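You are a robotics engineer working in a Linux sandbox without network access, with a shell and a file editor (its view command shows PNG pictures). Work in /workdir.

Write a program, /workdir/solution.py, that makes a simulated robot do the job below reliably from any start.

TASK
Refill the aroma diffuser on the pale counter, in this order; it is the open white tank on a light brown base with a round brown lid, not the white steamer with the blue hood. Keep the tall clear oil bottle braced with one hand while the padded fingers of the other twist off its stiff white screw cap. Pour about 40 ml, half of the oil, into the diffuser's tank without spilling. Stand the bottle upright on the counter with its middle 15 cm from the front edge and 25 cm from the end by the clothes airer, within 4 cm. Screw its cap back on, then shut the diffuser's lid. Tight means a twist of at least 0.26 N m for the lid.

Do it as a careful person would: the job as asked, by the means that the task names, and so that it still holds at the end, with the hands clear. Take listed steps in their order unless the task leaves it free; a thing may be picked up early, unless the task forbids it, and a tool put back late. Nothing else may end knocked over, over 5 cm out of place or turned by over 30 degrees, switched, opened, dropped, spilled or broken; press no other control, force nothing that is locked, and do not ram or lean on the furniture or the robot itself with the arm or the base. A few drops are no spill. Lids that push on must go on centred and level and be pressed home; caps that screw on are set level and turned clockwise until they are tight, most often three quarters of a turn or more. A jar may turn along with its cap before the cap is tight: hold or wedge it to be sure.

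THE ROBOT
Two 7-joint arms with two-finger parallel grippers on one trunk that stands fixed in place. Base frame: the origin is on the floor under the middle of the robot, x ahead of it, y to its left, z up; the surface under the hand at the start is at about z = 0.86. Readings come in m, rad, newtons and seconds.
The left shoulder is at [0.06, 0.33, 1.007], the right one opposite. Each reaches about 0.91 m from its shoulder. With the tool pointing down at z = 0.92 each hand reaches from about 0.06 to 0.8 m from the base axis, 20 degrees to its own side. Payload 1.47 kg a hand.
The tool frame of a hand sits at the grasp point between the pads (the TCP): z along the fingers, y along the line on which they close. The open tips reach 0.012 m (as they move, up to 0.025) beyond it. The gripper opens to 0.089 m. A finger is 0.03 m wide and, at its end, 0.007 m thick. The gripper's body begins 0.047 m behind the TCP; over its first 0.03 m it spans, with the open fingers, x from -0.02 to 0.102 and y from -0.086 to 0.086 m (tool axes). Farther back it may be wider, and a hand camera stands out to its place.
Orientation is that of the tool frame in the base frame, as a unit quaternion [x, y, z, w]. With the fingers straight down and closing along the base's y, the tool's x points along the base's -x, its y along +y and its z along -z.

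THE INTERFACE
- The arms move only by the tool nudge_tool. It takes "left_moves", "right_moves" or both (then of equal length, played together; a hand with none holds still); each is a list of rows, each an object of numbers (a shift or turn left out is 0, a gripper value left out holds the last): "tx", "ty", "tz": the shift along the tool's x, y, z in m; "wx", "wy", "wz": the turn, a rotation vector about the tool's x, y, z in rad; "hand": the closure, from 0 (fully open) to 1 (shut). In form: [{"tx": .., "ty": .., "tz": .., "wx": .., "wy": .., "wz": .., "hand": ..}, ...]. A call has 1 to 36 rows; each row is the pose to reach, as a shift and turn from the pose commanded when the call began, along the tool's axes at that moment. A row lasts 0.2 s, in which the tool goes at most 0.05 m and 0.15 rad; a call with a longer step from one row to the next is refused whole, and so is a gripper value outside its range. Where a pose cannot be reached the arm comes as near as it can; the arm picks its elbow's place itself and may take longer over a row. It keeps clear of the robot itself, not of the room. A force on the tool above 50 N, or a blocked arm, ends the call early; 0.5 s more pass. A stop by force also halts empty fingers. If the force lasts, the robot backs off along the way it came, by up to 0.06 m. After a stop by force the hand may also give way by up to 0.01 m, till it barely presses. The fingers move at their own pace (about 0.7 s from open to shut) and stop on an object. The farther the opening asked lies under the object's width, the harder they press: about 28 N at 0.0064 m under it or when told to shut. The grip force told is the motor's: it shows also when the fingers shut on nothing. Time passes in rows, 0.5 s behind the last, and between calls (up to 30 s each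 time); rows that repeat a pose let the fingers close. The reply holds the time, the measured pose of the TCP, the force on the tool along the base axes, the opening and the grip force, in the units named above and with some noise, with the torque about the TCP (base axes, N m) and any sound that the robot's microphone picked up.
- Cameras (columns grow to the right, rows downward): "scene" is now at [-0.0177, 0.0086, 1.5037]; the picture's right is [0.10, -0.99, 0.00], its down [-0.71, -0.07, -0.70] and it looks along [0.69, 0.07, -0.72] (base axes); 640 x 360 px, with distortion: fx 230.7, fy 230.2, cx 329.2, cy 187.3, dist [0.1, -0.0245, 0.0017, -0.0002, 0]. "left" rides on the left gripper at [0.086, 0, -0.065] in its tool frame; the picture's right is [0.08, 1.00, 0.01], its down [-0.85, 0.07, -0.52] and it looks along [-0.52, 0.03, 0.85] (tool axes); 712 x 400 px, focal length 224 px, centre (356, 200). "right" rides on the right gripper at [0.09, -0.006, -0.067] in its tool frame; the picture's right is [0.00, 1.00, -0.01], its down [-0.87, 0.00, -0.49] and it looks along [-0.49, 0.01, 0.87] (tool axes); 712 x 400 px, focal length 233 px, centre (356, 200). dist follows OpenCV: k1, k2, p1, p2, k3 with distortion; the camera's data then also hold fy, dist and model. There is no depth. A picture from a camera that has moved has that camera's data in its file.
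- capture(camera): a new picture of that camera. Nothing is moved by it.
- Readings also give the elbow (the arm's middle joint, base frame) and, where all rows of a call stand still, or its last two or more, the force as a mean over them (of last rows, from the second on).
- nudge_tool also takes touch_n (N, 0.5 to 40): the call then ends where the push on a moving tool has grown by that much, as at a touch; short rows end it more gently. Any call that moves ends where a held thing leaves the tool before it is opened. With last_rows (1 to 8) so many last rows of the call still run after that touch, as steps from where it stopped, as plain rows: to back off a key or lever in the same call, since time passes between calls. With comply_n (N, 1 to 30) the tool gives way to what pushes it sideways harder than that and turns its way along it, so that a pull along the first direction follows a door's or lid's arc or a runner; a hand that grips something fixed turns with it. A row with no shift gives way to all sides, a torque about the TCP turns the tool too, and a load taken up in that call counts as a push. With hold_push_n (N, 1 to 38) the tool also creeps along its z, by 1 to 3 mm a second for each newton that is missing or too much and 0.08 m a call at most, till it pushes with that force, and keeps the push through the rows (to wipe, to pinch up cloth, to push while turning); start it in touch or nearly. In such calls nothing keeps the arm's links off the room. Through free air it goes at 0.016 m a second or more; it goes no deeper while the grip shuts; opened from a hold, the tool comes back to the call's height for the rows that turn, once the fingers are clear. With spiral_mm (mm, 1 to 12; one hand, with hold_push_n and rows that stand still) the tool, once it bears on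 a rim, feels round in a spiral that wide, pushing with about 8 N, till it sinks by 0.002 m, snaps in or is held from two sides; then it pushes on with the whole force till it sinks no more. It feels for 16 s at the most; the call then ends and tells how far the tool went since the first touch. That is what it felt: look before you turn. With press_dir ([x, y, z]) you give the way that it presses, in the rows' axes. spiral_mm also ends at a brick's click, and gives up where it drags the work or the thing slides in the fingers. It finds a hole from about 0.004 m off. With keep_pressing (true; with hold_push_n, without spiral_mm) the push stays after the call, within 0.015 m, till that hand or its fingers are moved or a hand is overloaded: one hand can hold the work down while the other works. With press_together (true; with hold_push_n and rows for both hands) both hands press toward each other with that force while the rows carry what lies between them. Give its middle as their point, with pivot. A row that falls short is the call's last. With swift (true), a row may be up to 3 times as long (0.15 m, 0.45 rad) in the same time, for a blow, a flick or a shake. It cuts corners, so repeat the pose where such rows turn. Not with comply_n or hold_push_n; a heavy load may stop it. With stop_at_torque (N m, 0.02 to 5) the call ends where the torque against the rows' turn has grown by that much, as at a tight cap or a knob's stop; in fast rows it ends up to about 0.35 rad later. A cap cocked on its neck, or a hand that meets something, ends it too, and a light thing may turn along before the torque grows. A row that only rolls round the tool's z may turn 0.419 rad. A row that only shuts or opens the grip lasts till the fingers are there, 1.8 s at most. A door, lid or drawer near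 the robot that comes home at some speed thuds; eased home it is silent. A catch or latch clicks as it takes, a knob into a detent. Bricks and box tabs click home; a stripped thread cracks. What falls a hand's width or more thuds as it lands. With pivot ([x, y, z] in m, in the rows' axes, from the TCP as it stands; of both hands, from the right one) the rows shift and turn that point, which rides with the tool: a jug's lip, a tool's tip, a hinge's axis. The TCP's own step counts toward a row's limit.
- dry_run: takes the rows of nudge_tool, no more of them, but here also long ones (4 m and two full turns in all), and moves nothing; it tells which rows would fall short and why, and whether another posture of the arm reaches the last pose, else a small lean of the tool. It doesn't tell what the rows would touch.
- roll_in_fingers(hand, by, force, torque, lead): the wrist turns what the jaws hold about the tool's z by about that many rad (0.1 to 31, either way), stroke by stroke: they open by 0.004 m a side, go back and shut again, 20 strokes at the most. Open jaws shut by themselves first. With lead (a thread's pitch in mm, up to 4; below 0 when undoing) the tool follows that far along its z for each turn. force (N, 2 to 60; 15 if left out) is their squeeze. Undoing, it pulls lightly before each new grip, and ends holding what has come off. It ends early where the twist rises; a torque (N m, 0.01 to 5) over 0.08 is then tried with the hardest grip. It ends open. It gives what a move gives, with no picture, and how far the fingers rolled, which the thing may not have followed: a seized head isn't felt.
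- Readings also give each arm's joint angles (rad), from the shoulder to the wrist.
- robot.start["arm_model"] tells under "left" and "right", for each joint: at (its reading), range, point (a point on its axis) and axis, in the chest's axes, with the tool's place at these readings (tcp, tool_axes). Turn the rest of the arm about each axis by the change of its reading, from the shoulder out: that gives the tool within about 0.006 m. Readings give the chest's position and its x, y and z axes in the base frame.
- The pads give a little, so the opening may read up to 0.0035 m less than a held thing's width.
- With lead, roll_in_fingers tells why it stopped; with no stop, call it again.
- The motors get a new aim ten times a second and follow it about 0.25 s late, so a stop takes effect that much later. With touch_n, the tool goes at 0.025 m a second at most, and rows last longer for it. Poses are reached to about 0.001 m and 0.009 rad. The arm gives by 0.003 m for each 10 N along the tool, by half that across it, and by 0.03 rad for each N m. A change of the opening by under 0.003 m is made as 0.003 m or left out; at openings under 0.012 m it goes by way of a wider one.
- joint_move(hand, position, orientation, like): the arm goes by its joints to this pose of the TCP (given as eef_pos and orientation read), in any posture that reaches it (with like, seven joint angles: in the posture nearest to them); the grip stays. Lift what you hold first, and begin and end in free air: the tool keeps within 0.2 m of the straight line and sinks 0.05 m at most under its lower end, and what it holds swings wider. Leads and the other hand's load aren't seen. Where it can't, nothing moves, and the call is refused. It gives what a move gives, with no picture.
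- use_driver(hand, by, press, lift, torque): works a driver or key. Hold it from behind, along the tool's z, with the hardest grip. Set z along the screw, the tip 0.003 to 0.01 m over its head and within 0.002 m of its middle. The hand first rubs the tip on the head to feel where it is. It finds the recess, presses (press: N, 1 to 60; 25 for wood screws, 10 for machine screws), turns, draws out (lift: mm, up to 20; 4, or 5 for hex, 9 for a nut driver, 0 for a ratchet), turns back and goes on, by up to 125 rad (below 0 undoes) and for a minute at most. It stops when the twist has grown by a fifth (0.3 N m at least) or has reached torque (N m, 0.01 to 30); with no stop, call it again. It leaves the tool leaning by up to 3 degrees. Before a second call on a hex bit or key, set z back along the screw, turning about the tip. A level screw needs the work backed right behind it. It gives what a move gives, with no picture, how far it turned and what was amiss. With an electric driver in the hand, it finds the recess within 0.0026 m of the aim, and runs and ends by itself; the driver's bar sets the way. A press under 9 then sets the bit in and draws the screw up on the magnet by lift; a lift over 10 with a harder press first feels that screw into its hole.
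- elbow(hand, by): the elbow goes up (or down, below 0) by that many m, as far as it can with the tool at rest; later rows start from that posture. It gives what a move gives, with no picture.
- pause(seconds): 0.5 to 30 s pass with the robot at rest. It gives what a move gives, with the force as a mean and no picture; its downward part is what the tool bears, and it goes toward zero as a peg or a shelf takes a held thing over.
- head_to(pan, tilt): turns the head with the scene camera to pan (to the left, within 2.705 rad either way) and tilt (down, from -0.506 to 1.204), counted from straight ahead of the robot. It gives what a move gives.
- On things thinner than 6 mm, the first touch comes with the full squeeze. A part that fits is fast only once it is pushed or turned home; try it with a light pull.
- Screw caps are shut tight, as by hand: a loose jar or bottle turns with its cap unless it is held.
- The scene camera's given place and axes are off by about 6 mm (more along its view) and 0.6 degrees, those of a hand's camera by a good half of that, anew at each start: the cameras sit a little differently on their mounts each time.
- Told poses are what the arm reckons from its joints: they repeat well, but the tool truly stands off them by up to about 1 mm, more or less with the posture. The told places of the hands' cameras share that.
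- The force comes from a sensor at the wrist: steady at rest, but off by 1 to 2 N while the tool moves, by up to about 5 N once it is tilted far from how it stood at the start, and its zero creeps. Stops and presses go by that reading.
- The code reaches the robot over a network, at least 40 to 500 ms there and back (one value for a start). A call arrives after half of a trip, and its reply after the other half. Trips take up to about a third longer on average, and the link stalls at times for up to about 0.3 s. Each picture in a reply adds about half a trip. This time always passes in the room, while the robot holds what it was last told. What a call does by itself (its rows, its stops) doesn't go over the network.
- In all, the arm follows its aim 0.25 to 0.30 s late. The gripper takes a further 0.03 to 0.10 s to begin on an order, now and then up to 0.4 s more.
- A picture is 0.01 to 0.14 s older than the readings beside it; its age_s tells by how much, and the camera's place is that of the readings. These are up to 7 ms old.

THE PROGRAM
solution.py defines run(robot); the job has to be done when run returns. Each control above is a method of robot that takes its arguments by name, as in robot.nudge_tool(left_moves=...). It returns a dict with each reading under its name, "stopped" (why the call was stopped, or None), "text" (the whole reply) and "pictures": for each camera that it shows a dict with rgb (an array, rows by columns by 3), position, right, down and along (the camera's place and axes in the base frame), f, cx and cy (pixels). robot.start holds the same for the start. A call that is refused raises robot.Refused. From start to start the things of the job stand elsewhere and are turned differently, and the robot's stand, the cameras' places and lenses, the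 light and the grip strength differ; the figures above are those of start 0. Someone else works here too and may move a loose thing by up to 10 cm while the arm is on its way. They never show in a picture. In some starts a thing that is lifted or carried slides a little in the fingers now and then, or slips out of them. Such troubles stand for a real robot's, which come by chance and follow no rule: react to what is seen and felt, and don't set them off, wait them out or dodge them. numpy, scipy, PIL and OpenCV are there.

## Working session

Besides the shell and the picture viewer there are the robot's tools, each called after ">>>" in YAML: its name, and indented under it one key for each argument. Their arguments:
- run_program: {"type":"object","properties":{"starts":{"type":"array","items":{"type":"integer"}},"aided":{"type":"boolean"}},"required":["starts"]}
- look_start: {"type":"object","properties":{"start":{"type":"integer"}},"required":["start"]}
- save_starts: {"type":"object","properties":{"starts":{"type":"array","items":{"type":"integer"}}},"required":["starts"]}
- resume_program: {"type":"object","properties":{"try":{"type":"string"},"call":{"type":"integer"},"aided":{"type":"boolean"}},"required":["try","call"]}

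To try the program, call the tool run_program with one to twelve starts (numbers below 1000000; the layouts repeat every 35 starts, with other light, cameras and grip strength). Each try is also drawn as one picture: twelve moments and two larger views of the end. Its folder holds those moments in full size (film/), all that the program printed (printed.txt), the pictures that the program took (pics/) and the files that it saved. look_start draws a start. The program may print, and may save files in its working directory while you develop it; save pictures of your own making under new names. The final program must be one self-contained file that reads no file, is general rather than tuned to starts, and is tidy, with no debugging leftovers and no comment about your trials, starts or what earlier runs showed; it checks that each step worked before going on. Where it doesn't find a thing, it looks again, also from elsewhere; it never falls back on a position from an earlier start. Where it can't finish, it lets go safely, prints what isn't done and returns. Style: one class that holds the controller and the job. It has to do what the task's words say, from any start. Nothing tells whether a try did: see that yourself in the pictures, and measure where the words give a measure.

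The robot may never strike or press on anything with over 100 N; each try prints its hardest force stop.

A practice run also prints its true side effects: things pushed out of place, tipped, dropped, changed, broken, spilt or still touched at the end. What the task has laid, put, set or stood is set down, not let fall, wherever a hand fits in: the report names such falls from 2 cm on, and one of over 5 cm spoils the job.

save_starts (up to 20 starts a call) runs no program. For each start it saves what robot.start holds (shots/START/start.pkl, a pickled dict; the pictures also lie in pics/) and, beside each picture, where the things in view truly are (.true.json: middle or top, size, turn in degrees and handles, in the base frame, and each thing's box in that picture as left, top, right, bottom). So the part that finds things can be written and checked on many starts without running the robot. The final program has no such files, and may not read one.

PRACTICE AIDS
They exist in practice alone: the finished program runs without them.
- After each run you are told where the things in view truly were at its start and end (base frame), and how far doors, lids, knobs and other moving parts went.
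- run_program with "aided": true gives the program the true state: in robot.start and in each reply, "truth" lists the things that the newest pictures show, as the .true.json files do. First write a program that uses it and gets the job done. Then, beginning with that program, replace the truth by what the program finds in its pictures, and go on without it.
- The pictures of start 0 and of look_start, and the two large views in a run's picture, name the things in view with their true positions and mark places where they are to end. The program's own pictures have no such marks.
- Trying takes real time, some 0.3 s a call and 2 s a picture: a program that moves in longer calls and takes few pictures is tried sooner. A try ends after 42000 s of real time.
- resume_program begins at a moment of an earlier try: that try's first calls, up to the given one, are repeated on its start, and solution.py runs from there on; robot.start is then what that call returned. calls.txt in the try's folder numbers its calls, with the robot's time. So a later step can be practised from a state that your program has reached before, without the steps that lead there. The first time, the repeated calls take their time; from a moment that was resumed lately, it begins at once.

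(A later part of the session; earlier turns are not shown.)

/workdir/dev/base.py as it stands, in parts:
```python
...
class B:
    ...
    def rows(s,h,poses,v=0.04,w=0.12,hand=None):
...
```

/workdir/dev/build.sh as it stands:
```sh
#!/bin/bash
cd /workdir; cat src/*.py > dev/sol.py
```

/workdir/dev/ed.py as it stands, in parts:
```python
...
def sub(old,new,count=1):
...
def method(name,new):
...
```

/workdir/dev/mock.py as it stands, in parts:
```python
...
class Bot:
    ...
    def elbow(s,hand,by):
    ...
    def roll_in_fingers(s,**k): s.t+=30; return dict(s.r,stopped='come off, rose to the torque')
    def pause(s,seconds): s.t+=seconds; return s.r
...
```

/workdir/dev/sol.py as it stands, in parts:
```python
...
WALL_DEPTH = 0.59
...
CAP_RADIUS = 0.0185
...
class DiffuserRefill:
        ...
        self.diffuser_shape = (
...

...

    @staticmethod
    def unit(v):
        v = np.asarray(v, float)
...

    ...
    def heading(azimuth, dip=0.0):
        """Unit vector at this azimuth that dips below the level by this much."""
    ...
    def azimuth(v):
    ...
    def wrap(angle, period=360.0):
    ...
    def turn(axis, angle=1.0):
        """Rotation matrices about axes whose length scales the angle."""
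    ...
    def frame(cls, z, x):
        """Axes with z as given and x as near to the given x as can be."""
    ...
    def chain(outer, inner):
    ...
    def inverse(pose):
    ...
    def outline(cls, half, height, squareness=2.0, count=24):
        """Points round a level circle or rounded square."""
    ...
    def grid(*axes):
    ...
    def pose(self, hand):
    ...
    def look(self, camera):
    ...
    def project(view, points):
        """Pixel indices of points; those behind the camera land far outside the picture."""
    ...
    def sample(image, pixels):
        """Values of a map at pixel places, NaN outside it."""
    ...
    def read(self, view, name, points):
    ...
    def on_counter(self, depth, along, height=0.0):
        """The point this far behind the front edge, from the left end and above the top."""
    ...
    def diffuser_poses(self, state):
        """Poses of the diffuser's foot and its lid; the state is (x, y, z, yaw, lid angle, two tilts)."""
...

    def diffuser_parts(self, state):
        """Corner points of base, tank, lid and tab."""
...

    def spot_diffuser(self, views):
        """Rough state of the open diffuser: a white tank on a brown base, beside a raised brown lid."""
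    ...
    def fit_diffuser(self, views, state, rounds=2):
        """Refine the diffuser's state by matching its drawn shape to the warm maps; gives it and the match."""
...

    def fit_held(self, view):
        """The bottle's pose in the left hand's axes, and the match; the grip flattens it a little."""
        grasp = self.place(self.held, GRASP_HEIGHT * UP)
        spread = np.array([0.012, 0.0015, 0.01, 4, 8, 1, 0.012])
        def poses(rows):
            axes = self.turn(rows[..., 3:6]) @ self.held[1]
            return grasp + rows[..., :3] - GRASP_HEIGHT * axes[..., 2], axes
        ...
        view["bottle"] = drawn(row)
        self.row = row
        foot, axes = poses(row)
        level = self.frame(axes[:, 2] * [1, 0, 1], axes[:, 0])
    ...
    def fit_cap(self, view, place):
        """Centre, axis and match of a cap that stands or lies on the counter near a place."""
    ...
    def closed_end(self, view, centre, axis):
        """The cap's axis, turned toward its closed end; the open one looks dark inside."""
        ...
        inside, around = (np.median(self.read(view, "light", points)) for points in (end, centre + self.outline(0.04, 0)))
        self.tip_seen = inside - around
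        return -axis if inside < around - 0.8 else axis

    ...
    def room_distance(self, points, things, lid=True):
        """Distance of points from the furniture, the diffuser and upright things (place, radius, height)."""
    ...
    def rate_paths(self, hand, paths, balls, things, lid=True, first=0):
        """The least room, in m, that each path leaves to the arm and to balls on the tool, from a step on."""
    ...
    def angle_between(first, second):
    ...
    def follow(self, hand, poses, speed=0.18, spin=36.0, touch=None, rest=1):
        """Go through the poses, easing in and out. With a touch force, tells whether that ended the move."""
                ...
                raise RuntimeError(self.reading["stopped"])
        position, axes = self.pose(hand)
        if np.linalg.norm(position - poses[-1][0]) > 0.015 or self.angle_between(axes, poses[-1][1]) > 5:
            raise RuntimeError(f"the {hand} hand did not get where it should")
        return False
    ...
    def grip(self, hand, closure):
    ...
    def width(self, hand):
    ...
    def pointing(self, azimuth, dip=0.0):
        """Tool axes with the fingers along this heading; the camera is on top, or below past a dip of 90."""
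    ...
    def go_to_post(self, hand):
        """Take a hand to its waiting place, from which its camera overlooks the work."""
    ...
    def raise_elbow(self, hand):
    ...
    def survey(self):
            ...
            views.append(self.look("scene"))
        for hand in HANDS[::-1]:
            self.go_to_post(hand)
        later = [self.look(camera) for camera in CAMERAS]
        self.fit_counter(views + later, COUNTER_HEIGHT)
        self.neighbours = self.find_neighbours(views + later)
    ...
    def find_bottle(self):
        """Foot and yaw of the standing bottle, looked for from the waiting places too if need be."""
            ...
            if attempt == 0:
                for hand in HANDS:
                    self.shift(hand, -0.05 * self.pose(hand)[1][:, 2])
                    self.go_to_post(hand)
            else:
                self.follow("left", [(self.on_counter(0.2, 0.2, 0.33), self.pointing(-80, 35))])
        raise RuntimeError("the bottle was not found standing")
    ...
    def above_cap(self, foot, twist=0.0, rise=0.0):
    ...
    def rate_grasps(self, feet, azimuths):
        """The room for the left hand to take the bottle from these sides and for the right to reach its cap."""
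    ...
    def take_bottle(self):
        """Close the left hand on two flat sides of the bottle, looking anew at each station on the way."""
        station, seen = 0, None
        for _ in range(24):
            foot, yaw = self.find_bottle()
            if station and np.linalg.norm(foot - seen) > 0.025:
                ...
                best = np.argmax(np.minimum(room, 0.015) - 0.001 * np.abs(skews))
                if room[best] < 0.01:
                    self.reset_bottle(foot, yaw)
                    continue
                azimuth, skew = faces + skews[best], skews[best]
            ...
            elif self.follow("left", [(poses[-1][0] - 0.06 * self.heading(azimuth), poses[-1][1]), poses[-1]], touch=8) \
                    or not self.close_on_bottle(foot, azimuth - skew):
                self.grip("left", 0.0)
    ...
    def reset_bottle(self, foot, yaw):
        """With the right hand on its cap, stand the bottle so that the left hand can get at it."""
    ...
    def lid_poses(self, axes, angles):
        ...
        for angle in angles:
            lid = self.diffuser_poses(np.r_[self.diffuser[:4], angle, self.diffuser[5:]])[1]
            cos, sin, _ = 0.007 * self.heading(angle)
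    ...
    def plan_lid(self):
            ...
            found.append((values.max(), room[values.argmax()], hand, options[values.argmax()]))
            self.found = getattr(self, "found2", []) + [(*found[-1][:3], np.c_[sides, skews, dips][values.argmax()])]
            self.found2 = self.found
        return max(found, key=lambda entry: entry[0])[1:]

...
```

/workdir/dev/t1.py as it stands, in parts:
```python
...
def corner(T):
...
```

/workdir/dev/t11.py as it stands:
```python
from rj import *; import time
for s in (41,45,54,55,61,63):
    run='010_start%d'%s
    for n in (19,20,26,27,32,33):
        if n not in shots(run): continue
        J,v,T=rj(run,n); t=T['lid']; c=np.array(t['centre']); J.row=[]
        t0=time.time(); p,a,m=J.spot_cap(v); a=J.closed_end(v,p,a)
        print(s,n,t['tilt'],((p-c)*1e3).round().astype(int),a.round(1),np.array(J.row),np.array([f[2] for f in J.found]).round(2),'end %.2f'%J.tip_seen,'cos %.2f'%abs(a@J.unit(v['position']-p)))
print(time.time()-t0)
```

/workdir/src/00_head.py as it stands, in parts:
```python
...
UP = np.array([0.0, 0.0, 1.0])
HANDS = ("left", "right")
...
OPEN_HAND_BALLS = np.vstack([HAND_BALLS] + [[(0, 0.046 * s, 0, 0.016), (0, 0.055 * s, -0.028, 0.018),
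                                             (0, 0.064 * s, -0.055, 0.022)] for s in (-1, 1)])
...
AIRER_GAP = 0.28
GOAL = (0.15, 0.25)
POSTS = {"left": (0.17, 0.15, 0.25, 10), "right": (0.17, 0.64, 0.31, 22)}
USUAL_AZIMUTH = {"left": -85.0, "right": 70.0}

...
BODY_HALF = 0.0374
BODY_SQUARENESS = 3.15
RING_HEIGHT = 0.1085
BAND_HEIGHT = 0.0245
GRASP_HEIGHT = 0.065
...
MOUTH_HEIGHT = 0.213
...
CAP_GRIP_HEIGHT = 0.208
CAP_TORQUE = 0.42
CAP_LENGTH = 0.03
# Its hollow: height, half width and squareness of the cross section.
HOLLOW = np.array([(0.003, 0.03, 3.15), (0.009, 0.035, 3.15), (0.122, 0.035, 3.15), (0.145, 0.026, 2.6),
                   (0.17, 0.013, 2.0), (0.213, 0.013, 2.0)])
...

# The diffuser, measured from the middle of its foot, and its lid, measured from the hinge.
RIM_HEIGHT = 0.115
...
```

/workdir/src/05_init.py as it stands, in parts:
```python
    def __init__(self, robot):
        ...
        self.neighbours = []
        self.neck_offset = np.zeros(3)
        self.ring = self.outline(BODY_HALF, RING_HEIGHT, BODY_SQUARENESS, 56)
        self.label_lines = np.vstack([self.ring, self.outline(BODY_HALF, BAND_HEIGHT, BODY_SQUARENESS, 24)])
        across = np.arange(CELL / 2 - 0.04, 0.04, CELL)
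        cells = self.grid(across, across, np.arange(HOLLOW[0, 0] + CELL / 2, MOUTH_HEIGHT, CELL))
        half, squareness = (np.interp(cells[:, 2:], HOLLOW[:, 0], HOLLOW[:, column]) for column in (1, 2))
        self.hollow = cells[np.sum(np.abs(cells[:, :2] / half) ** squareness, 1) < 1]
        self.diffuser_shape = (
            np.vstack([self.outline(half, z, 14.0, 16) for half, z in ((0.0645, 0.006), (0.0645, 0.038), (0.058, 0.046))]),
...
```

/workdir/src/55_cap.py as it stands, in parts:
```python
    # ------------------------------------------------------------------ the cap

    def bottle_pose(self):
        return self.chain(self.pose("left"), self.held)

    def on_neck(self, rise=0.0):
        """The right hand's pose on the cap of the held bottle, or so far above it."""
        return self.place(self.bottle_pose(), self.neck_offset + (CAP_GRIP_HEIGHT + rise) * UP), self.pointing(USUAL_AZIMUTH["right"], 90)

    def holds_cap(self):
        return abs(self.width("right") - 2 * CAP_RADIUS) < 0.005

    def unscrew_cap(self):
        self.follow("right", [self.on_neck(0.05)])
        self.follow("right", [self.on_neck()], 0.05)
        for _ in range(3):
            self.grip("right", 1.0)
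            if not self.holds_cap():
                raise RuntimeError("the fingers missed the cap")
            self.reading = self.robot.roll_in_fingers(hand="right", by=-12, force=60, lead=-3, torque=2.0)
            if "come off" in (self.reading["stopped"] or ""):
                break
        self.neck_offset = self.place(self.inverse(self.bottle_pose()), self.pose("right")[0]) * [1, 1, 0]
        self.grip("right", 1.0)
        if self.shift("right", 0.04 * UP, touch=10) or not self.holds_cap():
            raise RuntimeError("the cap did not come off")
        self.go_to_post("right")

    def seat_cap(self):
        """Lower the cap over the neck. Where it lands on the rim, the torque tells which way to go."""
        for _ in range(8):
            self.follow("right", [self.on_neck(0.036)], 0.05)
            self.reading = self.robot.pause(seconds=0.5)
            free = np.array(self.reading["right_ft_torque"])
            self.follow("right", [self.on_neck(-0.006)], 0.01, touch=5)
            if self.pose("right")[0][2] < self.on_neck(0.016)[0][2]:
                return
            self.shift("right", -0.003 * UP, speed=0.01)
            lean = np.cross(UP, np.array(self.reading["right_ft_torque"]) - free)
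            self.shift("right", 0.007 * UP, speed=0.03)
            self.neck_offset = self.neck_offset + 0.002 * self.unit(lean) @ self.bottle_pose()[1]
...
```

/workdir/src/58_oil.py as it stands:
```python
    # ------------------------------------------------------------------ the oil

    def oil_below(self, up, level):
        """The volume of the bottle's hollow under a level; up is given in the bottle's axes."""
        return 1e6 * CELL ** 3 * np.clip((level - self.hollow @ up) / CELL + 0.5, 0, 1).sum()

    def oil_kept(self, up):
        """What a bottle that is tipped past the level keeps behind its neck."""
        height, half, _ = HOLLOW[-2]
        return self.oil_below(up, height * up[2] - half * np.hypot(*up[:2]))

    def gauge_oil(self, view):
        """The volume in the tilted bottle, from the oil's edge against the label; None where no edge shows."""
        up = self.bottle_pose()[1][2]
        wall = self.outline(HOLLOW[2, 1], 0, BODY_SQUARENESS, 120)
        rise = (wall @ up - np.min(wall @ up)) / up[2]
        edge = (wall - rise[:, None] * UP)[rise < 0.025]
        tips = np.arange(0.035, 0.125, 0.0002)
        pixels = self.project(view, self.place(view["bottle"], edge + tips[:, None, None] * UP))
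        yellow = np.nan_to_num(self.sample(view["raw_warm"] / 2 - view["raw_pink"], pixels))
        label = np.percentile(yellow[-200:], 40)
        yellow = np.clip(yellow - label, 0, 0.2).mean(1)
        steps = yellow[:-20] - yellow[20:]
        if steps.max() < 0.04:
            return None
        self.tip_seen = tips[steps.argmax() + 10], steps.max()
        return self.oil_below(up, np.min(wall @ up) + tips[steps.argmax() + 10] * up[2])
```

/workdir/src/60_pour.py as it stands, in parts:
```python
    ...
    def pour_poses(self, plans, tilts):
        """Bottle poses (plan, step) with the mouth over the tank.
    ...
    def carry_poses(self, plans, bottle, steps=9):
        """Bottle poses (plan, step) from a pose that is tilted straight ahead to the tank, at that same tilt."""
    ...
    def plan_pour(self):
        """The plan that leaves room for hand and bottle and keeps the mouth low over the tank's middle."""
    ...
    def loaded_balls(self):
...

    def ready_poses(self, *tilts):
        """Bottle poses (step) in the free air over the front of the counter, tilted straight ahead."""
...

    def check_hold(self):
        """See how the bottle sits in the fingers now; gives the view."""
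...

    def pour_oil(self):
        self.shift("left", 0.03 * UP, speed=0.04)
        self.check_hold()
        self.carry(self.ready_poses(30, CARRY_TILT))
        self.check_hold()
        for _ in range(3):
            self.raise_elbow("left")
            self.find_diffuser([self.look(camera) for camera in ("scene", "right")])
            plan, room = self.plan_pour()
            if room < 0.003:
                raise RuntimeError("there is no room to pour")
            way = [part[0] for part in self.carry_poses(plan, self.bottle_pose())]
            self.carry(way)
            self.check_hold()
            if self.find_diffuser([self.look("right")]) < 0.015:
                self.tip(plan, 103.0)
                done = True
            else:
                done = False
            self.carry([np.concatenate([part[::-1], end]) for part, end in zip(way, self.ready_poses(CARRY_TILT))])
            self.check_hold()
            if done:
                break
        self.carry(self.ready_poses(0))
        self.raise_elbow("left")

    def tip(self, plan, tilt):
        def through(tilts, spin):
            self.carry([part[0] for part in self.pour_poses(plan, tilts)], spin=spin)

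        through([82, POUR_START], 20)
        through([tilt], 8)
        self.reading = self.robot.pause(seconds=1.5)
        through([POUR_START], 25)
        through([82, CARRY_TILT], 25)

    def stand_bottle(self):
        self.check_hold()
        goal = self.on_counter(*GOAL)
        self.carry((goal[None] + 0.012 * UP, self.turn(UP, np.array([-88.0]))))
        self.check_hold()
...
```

```bash
cd /workdir/dev && python - <<'E'
from ed import *
method('spot_cap','''
    def spot_cap(self, view):
        """The best fit of a cap to the small pale things that have bare counter round them."""
        pale = (np.hypot(view["warm"], view["pink"]) < 0.15) & (view["light"] > np.median(view["light"]) - 0.9)
        detail = np.minimum(gaussian_filter(np.hypot(*np.gradient(view["light"])), 1.5) / 0.05, 1)
        view["marked"], view["bare"] = pale * detail, pale * (1 - detail)
        places = self.on_counter(*self.grid(np.arange(0.01, WALL_DEPTH, 0.008), np.arange(0.01, 1.1, 0.008)).T, CAP_RADIUS)
        marked, bare = (self.read(view, name, places[:, None] + self.outline(radius, 0)).mean(1)
                        for name, radius in (("marked", CAP_RADIUS), ("bare", 0.045)))
        values, found = marked * bare, []
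        for _ in range(4):
            place = places[values.argmax()]
            self.row = getattr(self, "row", []) + [round(values.max(), 2)]
            values[np.linalg.norm(places - place, axis=1) < 0.04] = 0
            found.append(self.fit_cap(view, place))
        self.found = found
        return max(found, key=lambda entry: entry[2])
''')
E
./build.sh; python t11.py | cut -c1-130
```

```text
41 19 0 [-1 -2 -1] [0. 0. 1.] [0.74 0.5  0.48 0.45] [0.65 0.26 0.24 0.2 ] end 0.11 cos 0.93
41 20 0 [-1  0 -1] [ 0. -0.  1.] [0.85 0.34 0.3  0.3 ] [0.64 0.38 0.24 0.15] end 0.09 cos 0.98
41 26 90 [-1 -1 -1] [-0.5 -0.8  0. ] [0.72 0.47 0.45 0.45] [0.44 0.24 0.29 0.23] end -0.28 cos 0.32
41 27 90 [-1  0 -1] [-0.5 -0.9  0. ] [0.66 0.37 0.35 0.29] [0.64 0.31 0.19 0.37] end -1.37 cos 0.20
41 32 0 [  6 562   3] [ 0.3 -1.   0. ] [0.49 0.45 0.44 0.42] [0.27 0.26 0.24 0.2 ] end -0.70 cos 0.75
41 33 0 [-1  1 -1] [0. 0. 1.] [0.6  0.46 0.44 0.41] [0.54 0.2  0.26 0.35] end 0.05 cos 0.98
45 19 0 [ 1 -2 -1] [ 0. -0.  1.] [0.78 0.47 0.44 0.43] [0.8  0.5  0.21 0.35] end 0.22 cos 0.92
45 20 0 [ 1 -1 -1] [0. 0. 1.] [0.66 0.41 0.32 0.27] [0.72 0.3  0.2  0.54] end 0.22 cos 0.98
45 26 90 [ 1  0 -2] [-0.5 -0.8  0. ] [0.67 0.48 0.46 0.43] [0.61 0.37 0.27 0.42] end 0.02 cos 0.31
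45 27 90 [ 1 -1 -2] [-0.5 -0.9  0. ] [0.59 0.33 0.33 0.32] [0.68 0.24 0.11 0.29] end -1.09 cos 0.20
45 32 0 [ 1 -2 -1] [0. 0. 1.] [0.77 0.45 0.42 0.41] [0.74 0.52 0.24 0.3 ] end 0.23 cos 0.92
45 33 0 [ 1 -1 -1] [0. 0. 1.] [0.56 0.35 0.32 0.32] [0.75 0.14 0.22 0.19] end 0.20 cos 0.98
54 19 0 [ 0  3 -1] [0. 0. 1.] [0.67 0.5  0.5  0.47] [0.74 0.27 0.38 0.33] end 0.18 cos 0.92
54 20 0 [ 0  2 -1] [ 0. -0.  1.] [0.6  0.3  0.29 0.25] [0.7  0.17 0.21 0.32] end 0.16 cos 0.98
54 26 90 [ 1  4 -1] [-0.5 -0.9  0. ] [0.65 0.51 0.48 0.48] [0.51 0.32 0.28 0.23] end -0.14 cos 0.36
54 27 90 [ 1  1 -1] [-0.5 -0.9  0. ] [0.61 0.31 0.3  0.26] [0.65 0.17 0.3  0.05] end -1.27 cos 0.18
55 19 0 [ 0  0 -2] [0. 0. 1.] [0.79 0.5  0.5  0.41] [0.72 0.28 0.24 0.36] end 0.22 cos 0.92
55 20 0 [ 0  0 -2] [ 0. -0.  1.] [0.62 0.34 0.33 0.28] [0.66 0.18 0.18 0.4 ] end 0.19 cos 0.98
55 26 90 [-1  2 -2] [-0.5 -0.9  0. ] [0.65 0.49 0.49 0.41] [0.62 0.25 0.31 0.12] end -0.05 cos 0.36
55 27 90 [ 0  0 -2] [-0.5 -0.9  0. ] [0.63 0.3  0.29 0.29] [0.71 0.14 0.41 0.2 ] end -1.40 cos 0.19
55 32 159 [ 285  504 -248] [-0.9  0.5 -0. ] [0.5  0.47 0.42 0.41] [0.25 0.3  0.13 0.37] end 0.06 cos 0.02
61 19 0 [-1 -1 -1] [ 0. -0.  1.] [0.77 0.51 0.45 0.44] [0.72 0.28 0.35 0.23] end 0.18 cos 0.92
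61 20 0 [-1  0 -1] [0. 0. 1.] [0.66 0.46 0.39 0.37] [0.64 0.37 0.15 0.22] end 0.14 cos 0.98
61 26 90 [-1 -1 -2] [-0.5 -0.8  0. ] [0.67 0.48 0.46 0.45] [0.5  0.23 0.2  0.31] end -0.24 cos 0.34
61 27 90 [ 0  0 -2] [-0.5 -0.9  0. ] [0.62 0.47 0.37 0.34] [0.68 0.33 0.12 0.28] end -1.33 cos 0.20
61 32 180 [-1  1 -1] [-0. -0. -1.] [0.73 0.49 0.44 0.44] [0.61 0.29 0.4  0.23] end -0.97 cos 0.84
61 33 180 [ 1 -1 -1] [-0. -0. -1.] [0.71 0.38 0.3  0.27] [0.77 0.2  0.26 0.09] end -1.69 cos 0.98
63 19 0 [ 0 -1  0] [0. 0. 1.] [0.8  0.52 0.5  0.45] [0.74 0.34 0.32 0.29] end 0.19 cos 0.93
63 20 0 [1 1 0] [ 0. -0.  1.] [0.79 0.44 0.31 0.28] [0.67 0.27 0.21 0.31] end 0.15 cos 0.98
63 26 90 [0 0 0] [-0.5 -0.8  0. ] [0.78 0.51 0.46 0.45] [0.5  0.35 0.33 0.29] end -0.09 cos 0.32
63 27 90 [1 1 0] [-0.5 -0.9  0. ] [0.6  0.35 0.34 0.33] [0.63 0.26 0.62 0.28] end -1.04 cos 0.18
63 32 160 [ 211  553 -245] [-0.9  0.3 -0. ] [0.52 0.46 0.45 0.43] [0.3 0.3 0.3 0.4] end 0.09 cos 0.03
0.14106273651123047
```

```bash
cd /workdir/dev && cp -r ../src /tmp/src_ctx3 && python - <<'E'
from ed import *
sub('''            self.row = getattr(self, "row", []) + [round(values.max(), 2)]
            values[np.linalg.norm(places - place, axis=1) < 0.04] = 0
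            found.append(self.fit_cap(view, place))
        self.found = found
''','''            centre, axis, match = self.fit_cap(view, place)
            found.append((centre, axis, match * values.max()))
            values[np.linalg.norm(places - place, axis=1) < 0.04] = 0
''')
sub('        self.tip_seen = inside - around\n','')
sub('        self.row = row\n','')
sub('        self.found = found\n','')
sub('''            self.found = getattr(self, "found2", []) + [(*found[-1][:3], np.c_[sides, skews, dips][values.argmax()])]
            self.found2 = self.found
''','')
# constants
s=open('/workdir/src/00_head.py').read()
a=s.index('# Its hollow'); b=s.index('# The diffuser, measured')
s=s[:a]+'''
# The pour: the tilts to carry the bottle at and just short of the flow, and what it keeps at steeper ones.
DOSE = 40.0
CARRY_TILT, POUR_START = 72.0, 92.0
EMPTY_TILT, KEPT_PER_DEGREE = 110.3, 6.6

'''+s[b:]
s=s.replace('BODY_SQUARENESS = 3.15\n','BODY_SQUARENESS = 3.15\nINNER_HALF, INNER_FLOOR = 0.0357, 0.003\n').replace('GOAL = (0.15, 0.25)\n','GOAL = (0.15, 0.25)\nCAP_SPOT = (0.16, 0.41)\n')
open('/workdir/src/00_head.py','w').write(s)
s=open('/workdir/src/05_init.py').read()
a=s.index('        across = np'); b=s.index('        self.diffuser_shape')
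s=s[:a]+s[b:]
s=s.replace('        self.neck_offset = np.zeros(3)\n','        self.neck_offset = np.zeros(3)\n        self.cap_state = "tight"\n        self.oil_to_keep = None\n        self.oil = 2 * DOSE\n')
open('/workdir/src/05_init.py','w').write(s)

method('unwind','')
method('go_to_post','''
    def travel(self, hand, targets, **options):
        """Take a hand to the first of some pointing poses that has room, by a way that has room too."""
        def aims(axes):
            return np.array([self.azimuth(axes[..., 1]) + 90, np.degrees(np.arctan2(-axes[..., 2, 2], axes[..., 2, 0]))])

        start, axes = self.pose(hand)
        choice, long_way, rise, steep = self.grid(range(len(targets)), [0, 1], [0, 0.06, 0.12], [0, 1]).T[..., None]
        ends, end_axes = (np.array(part)[choice.astype(int)] for part in zip(*targets))
        (azimuth, dip), (end_azimuth, end_dip) = aims(axes), aims(end_axes)
        swing = self.wrap(end_azimuth - azimuth)
        swing -= long_way * np.copysign(360, swing)
        shares = np.arange(1, 13) / 12
        middle = np.minimum(4 * np.minimum(shares, 1 - shares), 1)
        dips = dip + (end_dip - dip) * shares
        paths = (start + (ends - start) * shares[:, None] + (rise * middle)[..., None] * UP,
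                 self.pointing(azimuth + swing * np.clip(shares + steep * (shares - 0.5), 0, 1), dips + steep * middle * (90 - dips)))
        balls, things = OPEN_HAND_BALLS, list(self.neighbours)
        if self.held and hand == "left":
            balls = self.loaded_balls()
        elif self.held:
            foot = self.bottle_pose()[0]
            things.append((foot, 0.045, foot[2] - self.corner[2] + MOUTH_HEIGHT))
        room = self.rate_paths(hand, paths, balls, things)
        best = np.argmax(np.minimum(room, 0.02) - (0.001 * (choice + steep) + 2e-5 * np.abs(swing) + 0.02 * rise)[:, 0])
        if room[best] < -0.01:
            raise RuntimeError(f"the {hand} hand has no room to move")
        self.follow(hand, list(zip(paths[0][best], paths[1][best])), **options)

    def post(self, hand):
        """A hand's waiting pose, from which its camera overlooks the work."""
        depth, along, height, dip = POSTS[hand]
        return self.on_counter(depth, along, height), self.pointing(USUAL_AZIMUTH[hand], dip)

    def withdraw(self, hand):
        """Open a hand, draw it back and take it to its post."""
        if self.width(hand) < 0.08:
            self.grip(hand, 0.0)
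        if not self.is_at(hand, self.post(hand)):
            position, axes = self.pose(hand)
            if position[2] < self.corner[2] + 0.24:
                self.shift(hand, -0.085 * axes[:, 2], speed=0.06)
            self.travel(hand, [self.post(hand)])
            if hand == "left":
                self.raise_left_elbow()
''')
method('raise_elbow','''
    def raise_left_elbow(self):
        self.reading = self.robot.elbow(hand="left", by=0.3)
''')
sub('self.raise_elbow("left")','self.raise_left_elbow()',0)
sub('''        position, axes = self.pose(hand)
        if np.linalg.norm(position - poses[-1][0]) > 0.015 or self.angle_between(axes, poses[-1][1]) > 5:
''','''        if not self.is_at(hand, poses[-1]):
''')
sub('''    @staticmethod
    def blend(''','''    def is_at(self, hand, pose):
        position, axes = self.pose(hand)
        return np.linalg.norm(position - pose[0]) < 0.015 and self.angle_between(axes, pose[1]) < 5

    @staticmethod
    def blend(''')
sub('''        for hand in HANDS[::-1]:
            self.go_to_post(hand)
''','''        for hand in HANDS[::-1]:
            self.follow(hand, [self.post(hand)])
        self.raise_left_elbow()
''')
method('find_diffuser','''
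    def best_diffuser(self, views, guesses):
        return max((self.fit_diffuser(views, guess) for guess in [*guesses, self.spot_diffuser(views)]),
                   key=lambda pair: pair[1])

    def find_diffuser(self, views, lid_angles=()):
        """Find the diffuser where it was last seen, also with its lid at other angles, or open anywhere else."""
        known = [] if self.diffuser is None else [self.with_lid(angle) for angle in (self.diffuser[4], *lid_angles)]
        for pan in (None, 0.3, -0.3):
            if pan is not None:
                self.reading = self.robot.head_to(pan=pan, tilt=0.7)
                views = [self.look("scene"), self.look("right")]
            state, match = self.best_diffuser(views, known)
            if match > 0.4:
                self.diffuser = state
                return
        raise RuntimeError("the diffuser was not found")

    def diffuser_has_moved(self, cameras):
        """Whether these cameras show the diffuser clearly better somewhere else than where it was."""
        views = [self.look(camera) for camera in cameras]
        state, match = self.best_diffuser(views, [self.diffuser])
        shift = np.linalg.norm(state[:2] - self.diffuser[:2]) + abs(self.wrap(state[3] - self.diffuser[3])) / 2000
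        return shift > 0.02 and match > max(self.fit_diffuser(views, self.diffuser, 0)[1] + 0.1, 0.3)
''')
sub('''    def diffuser_parts(''','''    def with_lid(self, angle):
        return np.r_[self.diffuser[:4], angle, self.diffuser[5:]]

    def diffuser_parts(''')
sub('self.diffuser_poses(np.r_[self.diffuser[:4], angle, self.diffuser[5:]])','self.diffuser_poses(self.with_lid(angle))')
sub('''                for hand in HANDS:
                    self.shift(hand, -0.05 * self.pose(hand)[1][:, 2])
                    self.go_to_post(hand)
''','''                for hand in HANDS:
                    self.withdraw(hand)
''')
sub('''        station, seen = 0, None
        for _ in range(24):
''','''        for hand in HANDS:
            self.withdraw(hand)
        station, seen, resets = 0, None, 0
        for _ in range(16):
''')
sub('''                if room[best] < 0.01:
                    self.reset_bottle(foot, yaw)
''','''                if room[best] < 0.01 - 0.004 * resets:
                    self.make_room(foot, yaw)
                    resets += 1
''')
sub('''            elif self.follow("left", [(poses[-1][0] - 0.06 * self.heading(azimuth), poses[-1][1]), poses[-1]], touch=8) \\
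                    or not self.close_on_bottle(foot, azimuth - skew):
                self.grip("left", 0.0)
                self.follow("left", poses[-2::-1], 0.1)
                station = 0
            else:
                return
        raise RuntimeError("the bottle could not be taken")
''','''            else:
                return self.close_on_bottle(poses[-1], (foot, self.turn(UP, azimuth - skew)))
        raise RuntimeError("the hand does not get to the bottle")
''')
method('close_on_bottle','''
    def close_on_bottle(self, grasp, bottle):
        if self.follow("left", [(self.place(grasp, -0.06 * UP), grasp[1]), grasp], touch=8):
            raise RuntimeError("the left hand met something on its way")
        self.grip("left", 1.0)
        foot, axes = self.chain(self.inverse(self.pose("left")), bottle)
        held, match = self.fit_held(self.look("left"), (foot * [1, 0, 1], axes))
        if not self.holds_bottle() or match < 0.12:
            raise RuntimeError("the fingers missed the bottle")
        self.held = held

    def holds_bottle(self):
        return 0.05 < self.width("left") < 0.082

    def check_hold(self):
        """See how the bottle sits in the fingers now; gives the view."""
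        view = self.look("left")
        held, match = self.fit_held(view, self.held)
        if match > 0.12:
            self.held = held
        return view

    def bottle_pose(self):
        return self.chain(self.pose("left"), self.held)
''')
sub('''    def fit_held(self, view):
        """The bottle's pose in the left hand's axes, and the match; the grip flattens it a little."""
        grasp = self.place(self.held, GRASP_HEIGHT * UP)''','''    def fit_held(self, view, guess):
        """The bottle's pose in the left hand's axes, and the match; the grip flattens it a little."""
        grasp = self.place(guess, GRASP_HEIGHT * UP)''')
sub('axes = self.turn(rows[..., 3:6]) @ self.held[1]','axes = self.turn(rows[..., 3:6]) @ guess[1]')
method('reset_bottle','''
    def make_room(self, foot, yaw):
        """Stand the shut bottle so that the left hand can get at it."""
        options = self.grid(np.arange(-0.12, 0.05, 0.04), np.arange(-0.12, 0.13, 0.04), [-100, -88, -76])
        feet = foot + options * [1, 1, 0]
        depth = (feet - self.corner) @ self.counter_axes[:, 0]
        room = np.min([self.rate_grasps(feet, options[:, 2]), depth - 0.08, np.full(len(feet), 0.018),
                       self.room_distance(feet + 0.09 * UP, self.neighbours) - 0.06], 0)
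        best = np.argmax(room - 0.05 * np.linalg.norm(options[:, :2], axis=1) - 1e-4 * np.abs(options[:, 2] + 88))
        self.move_by_cap(foot, feet[best], self.wrap(options[best, 2] - yaw, 90))

    def move_by_cap(self, foot, goal, twist):
        """With the right hand on its cap, lift the shut bottle a little and stand it elsewhere."""
        self.travel("right", [self.above_cap(foot, -twist / 2, 0.06)])
        if np.linalg.norm(self.find_bottle()[0] - foot) < 0.015:
            self.follow("right", [self.above_cap(foot, -twist / 2)], 0.05)
            self.grip("right", 1.0)
        if self.holds_cap():
            self.follow("right", [self.above_cap(foot, -twist / 2, 0.008), self.above_cap(goal, twist / 2, 0.008)], 0.06, 25)
            self.shift("right", -0.012 * UP, speed=0.008, touch=4)
        self.withdraw("right")
''')
open('/workdir/src/55_cap.py','w').write('''    # ------------------------------------------------------------------ the cap

    def on_neck(self, twist, rise=0.0):
        """The right hand's pose on the cap of the held bottle, or so far above it."""
        return self.above_cap(self.place(self.bottle_pose(), self.neck_offset + CAP_GRIP_HEIGHT * UP) - CAP_GRIP_HEIGHT * UP,
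                              twist, rise)

    def holds_cap(self):
        return abs(self.width("right") - 2 * CAP_RADIUS) < 0.003

    def turn_cap(self, sense, torque, wanted):
        """Roll the cap in the fingers; tells whether that ended for the wanted reason."""
        self.reading = self.robot.roll_in_fingers(hand="right", by=12 * sense, force=60, lead=CAP_LEAD * sense, torque=torque)
        return wanted in (self.reading["stopped"] or "")

    def lift_cap(self):
        """Undo the cap that is between the fingers and lift it off the neck."""
        if not self.turn_cap(-1, 2.0, "come off"):
            raise RuntimeError("the cap did not come off")
        self.cap_state = "loose"
        self.neck_offset = self.place(self.inverse(self.bottle_pose()), self.pose("right")[0]) * [1, 1, 0]
        self.grip("right", 1.0)
        if self.shift("right", 0.04 * UP, touch=10) or not self.holds_cap():
            raise RuntimeError("the cap could not be lifted")

    def unscrew_cap(self):
        """Take the cap off. If it had come loose before and isn't on the neck, it has fallen and is fetched later."""
        self.withdraw("right")
        self.travel("right", [self.on_neck(0, 0.05)])
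        self.follow("right", [self.on_neck(0)], 0.05)
        self.grip("right", 1.0)
        if self.holds_cap():
            self.lift_cap()
        elif self.cap_state == "loose":
            self.withdraw("right")
        else:
            raise RuntimeError("the fingers missed the cap")
        self.hold_cap_aside()
        self.cap_state = "off"

    def hold_cap_aside(self):
        """Keep the cap upright out of the way, with the diffuser in view beside the fingers."""
        place = self.on_counter(0.2, 0.6, 0.28)
        self.travel("right", [(place, self.pointing(self.azimuth(self.diffuser[:3] - place) + 135, 90))], speed=0.12, spin=90)

    def put_cap_down(self, dip=90):
        """Set the cap on the counter; with a shallow dip it is turned over by a quarter turn."""
        self.travel("right", [(self.on_counter(*CAP_SPOT, 0.06), self.pointing(azimuth, dip)) for azimuth in (60, 30, 90)])
        self.shift("right", -0.05 * UP, speed=0.015, touch=3)
        self.grip("right", 0.0)
        self.shift("right", 0.06 * UP)

    def look_down(self, place, height):
        """A view of the right camera straight down on a place, from this height over the counter."""
        eye, mount = np.r_[place[:2], self.corner[2] + height], self.inverse(self.mounts["right"])[0]
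        self.travel("right", [(eye - axes @ mount, axes) for axes in self.pointing([60, 20, 100, -20], 60)])
        return self.look("right")

    def find_cap(self):
        """Centre and axis, toward the closed end, of the cap that lies on the counter."""
        for depth, along in ((0.22, 0.42), (0.22, 0.65), (0.22, 0.26), (0.36, 0.45), (0.15, 0.85)):
            centre, _, match = self.spot_cap(self.look_down(self.on_counter(depth, along), 0.4))
            if match > 0.24:
                centre, axis, match = self.spot_cap(self.look_down(centre, 0.27))
                if match > 0.28:
                    view = self.look_down(centre - 0.07 * np.sign(axis[0]) * axis, 0.25)
                    return centre, self.closed_end(view, centre, axis)
        raise RuntimeError("the fallen cap was not found")

    def fetch_cap(self):
        """Pick the cap off the counter; where it isn't upright, it is turned over step by step first."""
        self.travel("left", [(self.on_counter(0.18, 0.09, 0.2), self.pointing(USUAL_AZIMUTH["left"]))], speed=0.1)
        for _ in range(5):
            self.grip("right", 0.0)
            centre, axis = self.find_cap()
            azimuths = [70, 115, 25, 160, -20] if abs(axis[2]) > 0.5 else self.azimuth(axis) + np.array([0, -18, 18])
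            dip, height = (110, 0.03) if axis[2] < -0.5 else (90, 0.026)
            grasp = np.r_[centre[:2], self.corner[2] + height]
            self.travel("right", [(grasp + 0.04 * UP, axes) for axes in self.pointing(azimuths, dip)])
            if np.linalg.norm(self.spot_cap(self.look("right"))[0] - centre) > 0.015:
                continue
            if not self.shift("right", -0.04 * UP, touch=5):
                self.grip("right", 1.0)
            self.shift("right", 0.05 * UP, speed=0.06)
            if self.holds_cap() and axis[2] > 0.5:
                return self.hold_cap_aside()
            if self.holds_cap():
                self.put_cap_down(30)
        raise RuntimeError("the fallen cap could not be picked up")

    def seat_cap(self):
        """Lower the cap over the neck. Where it lands on the rim, the torque tells which way to go."""
        twist = 90
        self.travel("right", [self.on_neck(twist, 0.06)], speed=0.12)
        for _ in range(8):
            self.follow("right", [self.on_neck(twist, 0.042)], 0.05, rest=3)
            free = np.array(self.reading["right_ft_torque"])
            self.follow("right", [self.on_neck(twist, -0.014)], 0.01, touch=5)
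            if self.pose("right")[0][2] < self.on_neck(twist, 0.013)[0][2]:
                return self.holds_cap()
            self.shift("right", -0.005 * UP, speed=0.01, rest=3)
            lean = np.cross(UP, np.array(self.reading["right_ft_torque"]) - free)
            self.shift("right", 0.01 * UP, speed=0.03)
            self.neck_offset = self.neck_offset + 0.002 * self.unit(lean) @ self.bottle_pose()[1]
        return False

    def screw_cap_on(self):
        if self.cap_state == "off":
            if not self.holds_cap():
                self.shift("left", 0.05 * UP, speed=0.04)
                self.stand_bottle()
            offset = self.neck_offset
            if not self.seat_cap():
                self.neck_offset = offset
                self.shift("right", 0.04 * UP)
                self.put_cap_down()
                raise RuntimeError("the cap does not go over the neck")
            self.cap_state = "loose"
        if not self.turn_cap(1, CAP_TORQUE, "rose to the torque"):
            raise RuntimeError("the cap does not get tight")
        self.cap_state = "tight"

''')
sub('CAP_TORQUE = 0.42\nCAP_LENGTH = 0.03\n','CAP_LENGTH = 0.03\nCAP_LEAD, CAP_TORQUE = 3, 0.42\n')
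open('/workdir/src/58_oil.py','w').write('''    # ------------------------------------------------------------------ the oil

    def gauge_oil(self, view):
        """The volume in the tilted bottle, from the oil's edge against the label; None where no edge shows."""
        up = self.bottle_pose()[1][2]
        wall = self.outline(INNER_HALF, 0, BODY_SQUARENESS, 120)
        lowest = np.min(wall @ up)
        rise = (wall @ up - lowest) / up[2]
        edge, tips = (wall - rise[:, None] * UP)[rise < 0.025], np.arange(0.035, 0.125, 0.0002)
        pixels = self.project(view, self.place(view["bottle"], edge + tips[:, None, None] * UP))
        yellow = np.nan_to_num(self.sample(view["raw_warm"] / 2 - view["raw_pink"], pixels))
        yellow = np.clip(yellow - np.percentile(yellow[-200:], 40), 0, 0.2).mean(1)
        steps = yellow[:-20] - yellow[20:]
        if steps.max() < 0.04:
            return None
        across = np.arange(-0.0395, 0.04, 0.001)
        floor = self.grid(across, across, [0])
        floor = floor[np.linalg.norm(floor, BODY_SQUARENESS, 1) < INNER_HALF]
        return np.maximum(tips[steps.argmax() + 10] - INNER_FLOOR - (floor @ up - lowest) / up[2], 0).sum()

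    def measure_oil(self):
        """Let the oil settle and gauge it; what is expected counts as one more reading."""
        self.reading = self.robot.pause(seconds=1.5)
        volumes = [self.gauge_oil(self.check_hold()) for _ in range(2)]
        self.oil = np.median([self.oil] + [volume for volume in volumes if volume is not None])

''')
s=open('/workdir/src/60_pour.py').read()
s=s[:s.index('    def check_hold')]+'''    def pour_oil(self):
        """Gauge the oil, pour, and gauge again until enough has gone."""
        if self.bottle_pose()[0][2] < self.corner[2] + 0.02:
            self.shift("left", 0.03 * UP, speed=0.04)
        self.check_hold()
        self.travel("left", [self.chain(self.ready_pose(CARRY_TILT), self.inverse(self.held))], speed=0.12, spin=30)
        self.measure_oil()
        if self.oil_to_keep is None:
            self.oil_to_keep = self.oil - (DOSE + self.oil / 2) / 2
        tilt, watchful = EMPTY_TILT - self.oil_to_keep / KEPT_PER_DEGREE, True
        for _ in range(5):
            if self.oil < self.oil_to_keep + 5:
                return
            self.raise_left_elbow()
            if self.diffuser_has_moved(("scene", "right")):
                self.find_diffuser([self.look(camera) for camera in ("scene", "right")])
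                watchful = True
            watchful = self.visit_tank(tilt, watchful)
            if watchful:
                self.measure_oil()
                tilt += np.clip((self.oil - self.oil_to_keep) / KEPT_PER_DEGREE, 0, 2)
        raise RuntimeError("too little oil has gone into the tank")

    def visit_tank(self, tilt, watchful):
        """Carry the bottle to the tank, tip it and bring it back; gives False if the diffuser moved meanwhile."""
        plan, room = self.plan_pour()
        if room < 0.003:
            raise RuntimeError("there is no room to pour")
        way, passed = list(zip(*(part[0] for part in self.carry_poses(plan, self.bottle_pose())))), [self.bottle_pose()]
        try:
            for leg in (way[:5], way[5:]):
                self.carry(leg)
                passed += leg
                self.check_hold()
                if watchful and self.diffuser_has_moved(("scene", "right")):
                    return False
            self.tip(plan, tilt)
            return True
        finally:
            self.carry(passed[::-1])

    def tip(self, plan, tilt):
        def through(tilts, spin, rest=1):
            self.carry(zip(*(part[0] for part in self.pour_poses(plan, tilts))), spin, rest)

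        through([82, POUR_START], 20)
        self.oil = self.oil_to_keep
        through([tilt], 6, 9)
        through([POUR_START], 25)
        through([82, CARRY_TILT], 25)

    def stand_bottle(self):
        """Stand the bottle at its place and brace it there; a fallen cap is taken out of the way first."""
        if not self.holds_cap():
            self.fetch_cap()
        self.set_bottle_down()
        self.grip("left", 0.0)
        self.grip("left", 1.0)
        self.held = self.held[0], self.frame([1, 0, 0], UP)
        self.check_hold()
        foot, axes = self.bottle_pose()
        if not self.holds_bottle() or np.linalg.norm(foot - self.on_counter(*GOAL)) > 0.02 or axes[2, 2] < 0.998:
            raise RuntimeError("the bottle does not stand at its place")

    def set_bottle_down(self):
        axes = self.pointing(USUAL_AZIMUTH["left"])
        self.travel("left", [(self.on_counter(*GOAL, 0.025) - axes @ self.held[0], axes)], speed=0.1, spin=30)
        self.raise_left_elbow()
        if not self.shift("left", -0.04 * UP, speed=0.01, touch=4):
            raise RuntimeError("the bottle did not meet the counter")

'''
open('/workdir/src/60_pour.py','w').write(s)
method('carry','''
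    def carry(self, poses, spin=30.0, rest=1):
        """Move the held bottle through these poses."""
        self.follow("left", [self.chain(pose, self.inverse(self.held)) for pose in poses], 0.12, spin, rest=rest)
''')
method('ready_poses','''
    def ready_pose(self, tilt):
        """The bottle in the free air over the front of the counter, tilted straight ahead."""
        axes = self.turn(UP, USUAL_AZIMUTH["left"]) @ self.turn([0, 1, 0], tilt)
        return self.on_counter(0.14, 0.26, 0.2) - GRASP_HEIGHT * axes[:, 2], axes
''')
E
grep -n "roll" /workdir/runs/008_start9/calls.txt | head -3; sed -n 1,5p /workdir/runs/008_start9/calls.txt | cut -c1-200
```

```text
28:28 63.6 s roll_in_fingers
56:56 147.2 s roll_in_fingers
1 6.5 s nudge_tool
2 12.8 s nudge_tool
3 14.9 s elbow
4 15.0 s capture
5 15.2 s capture
```

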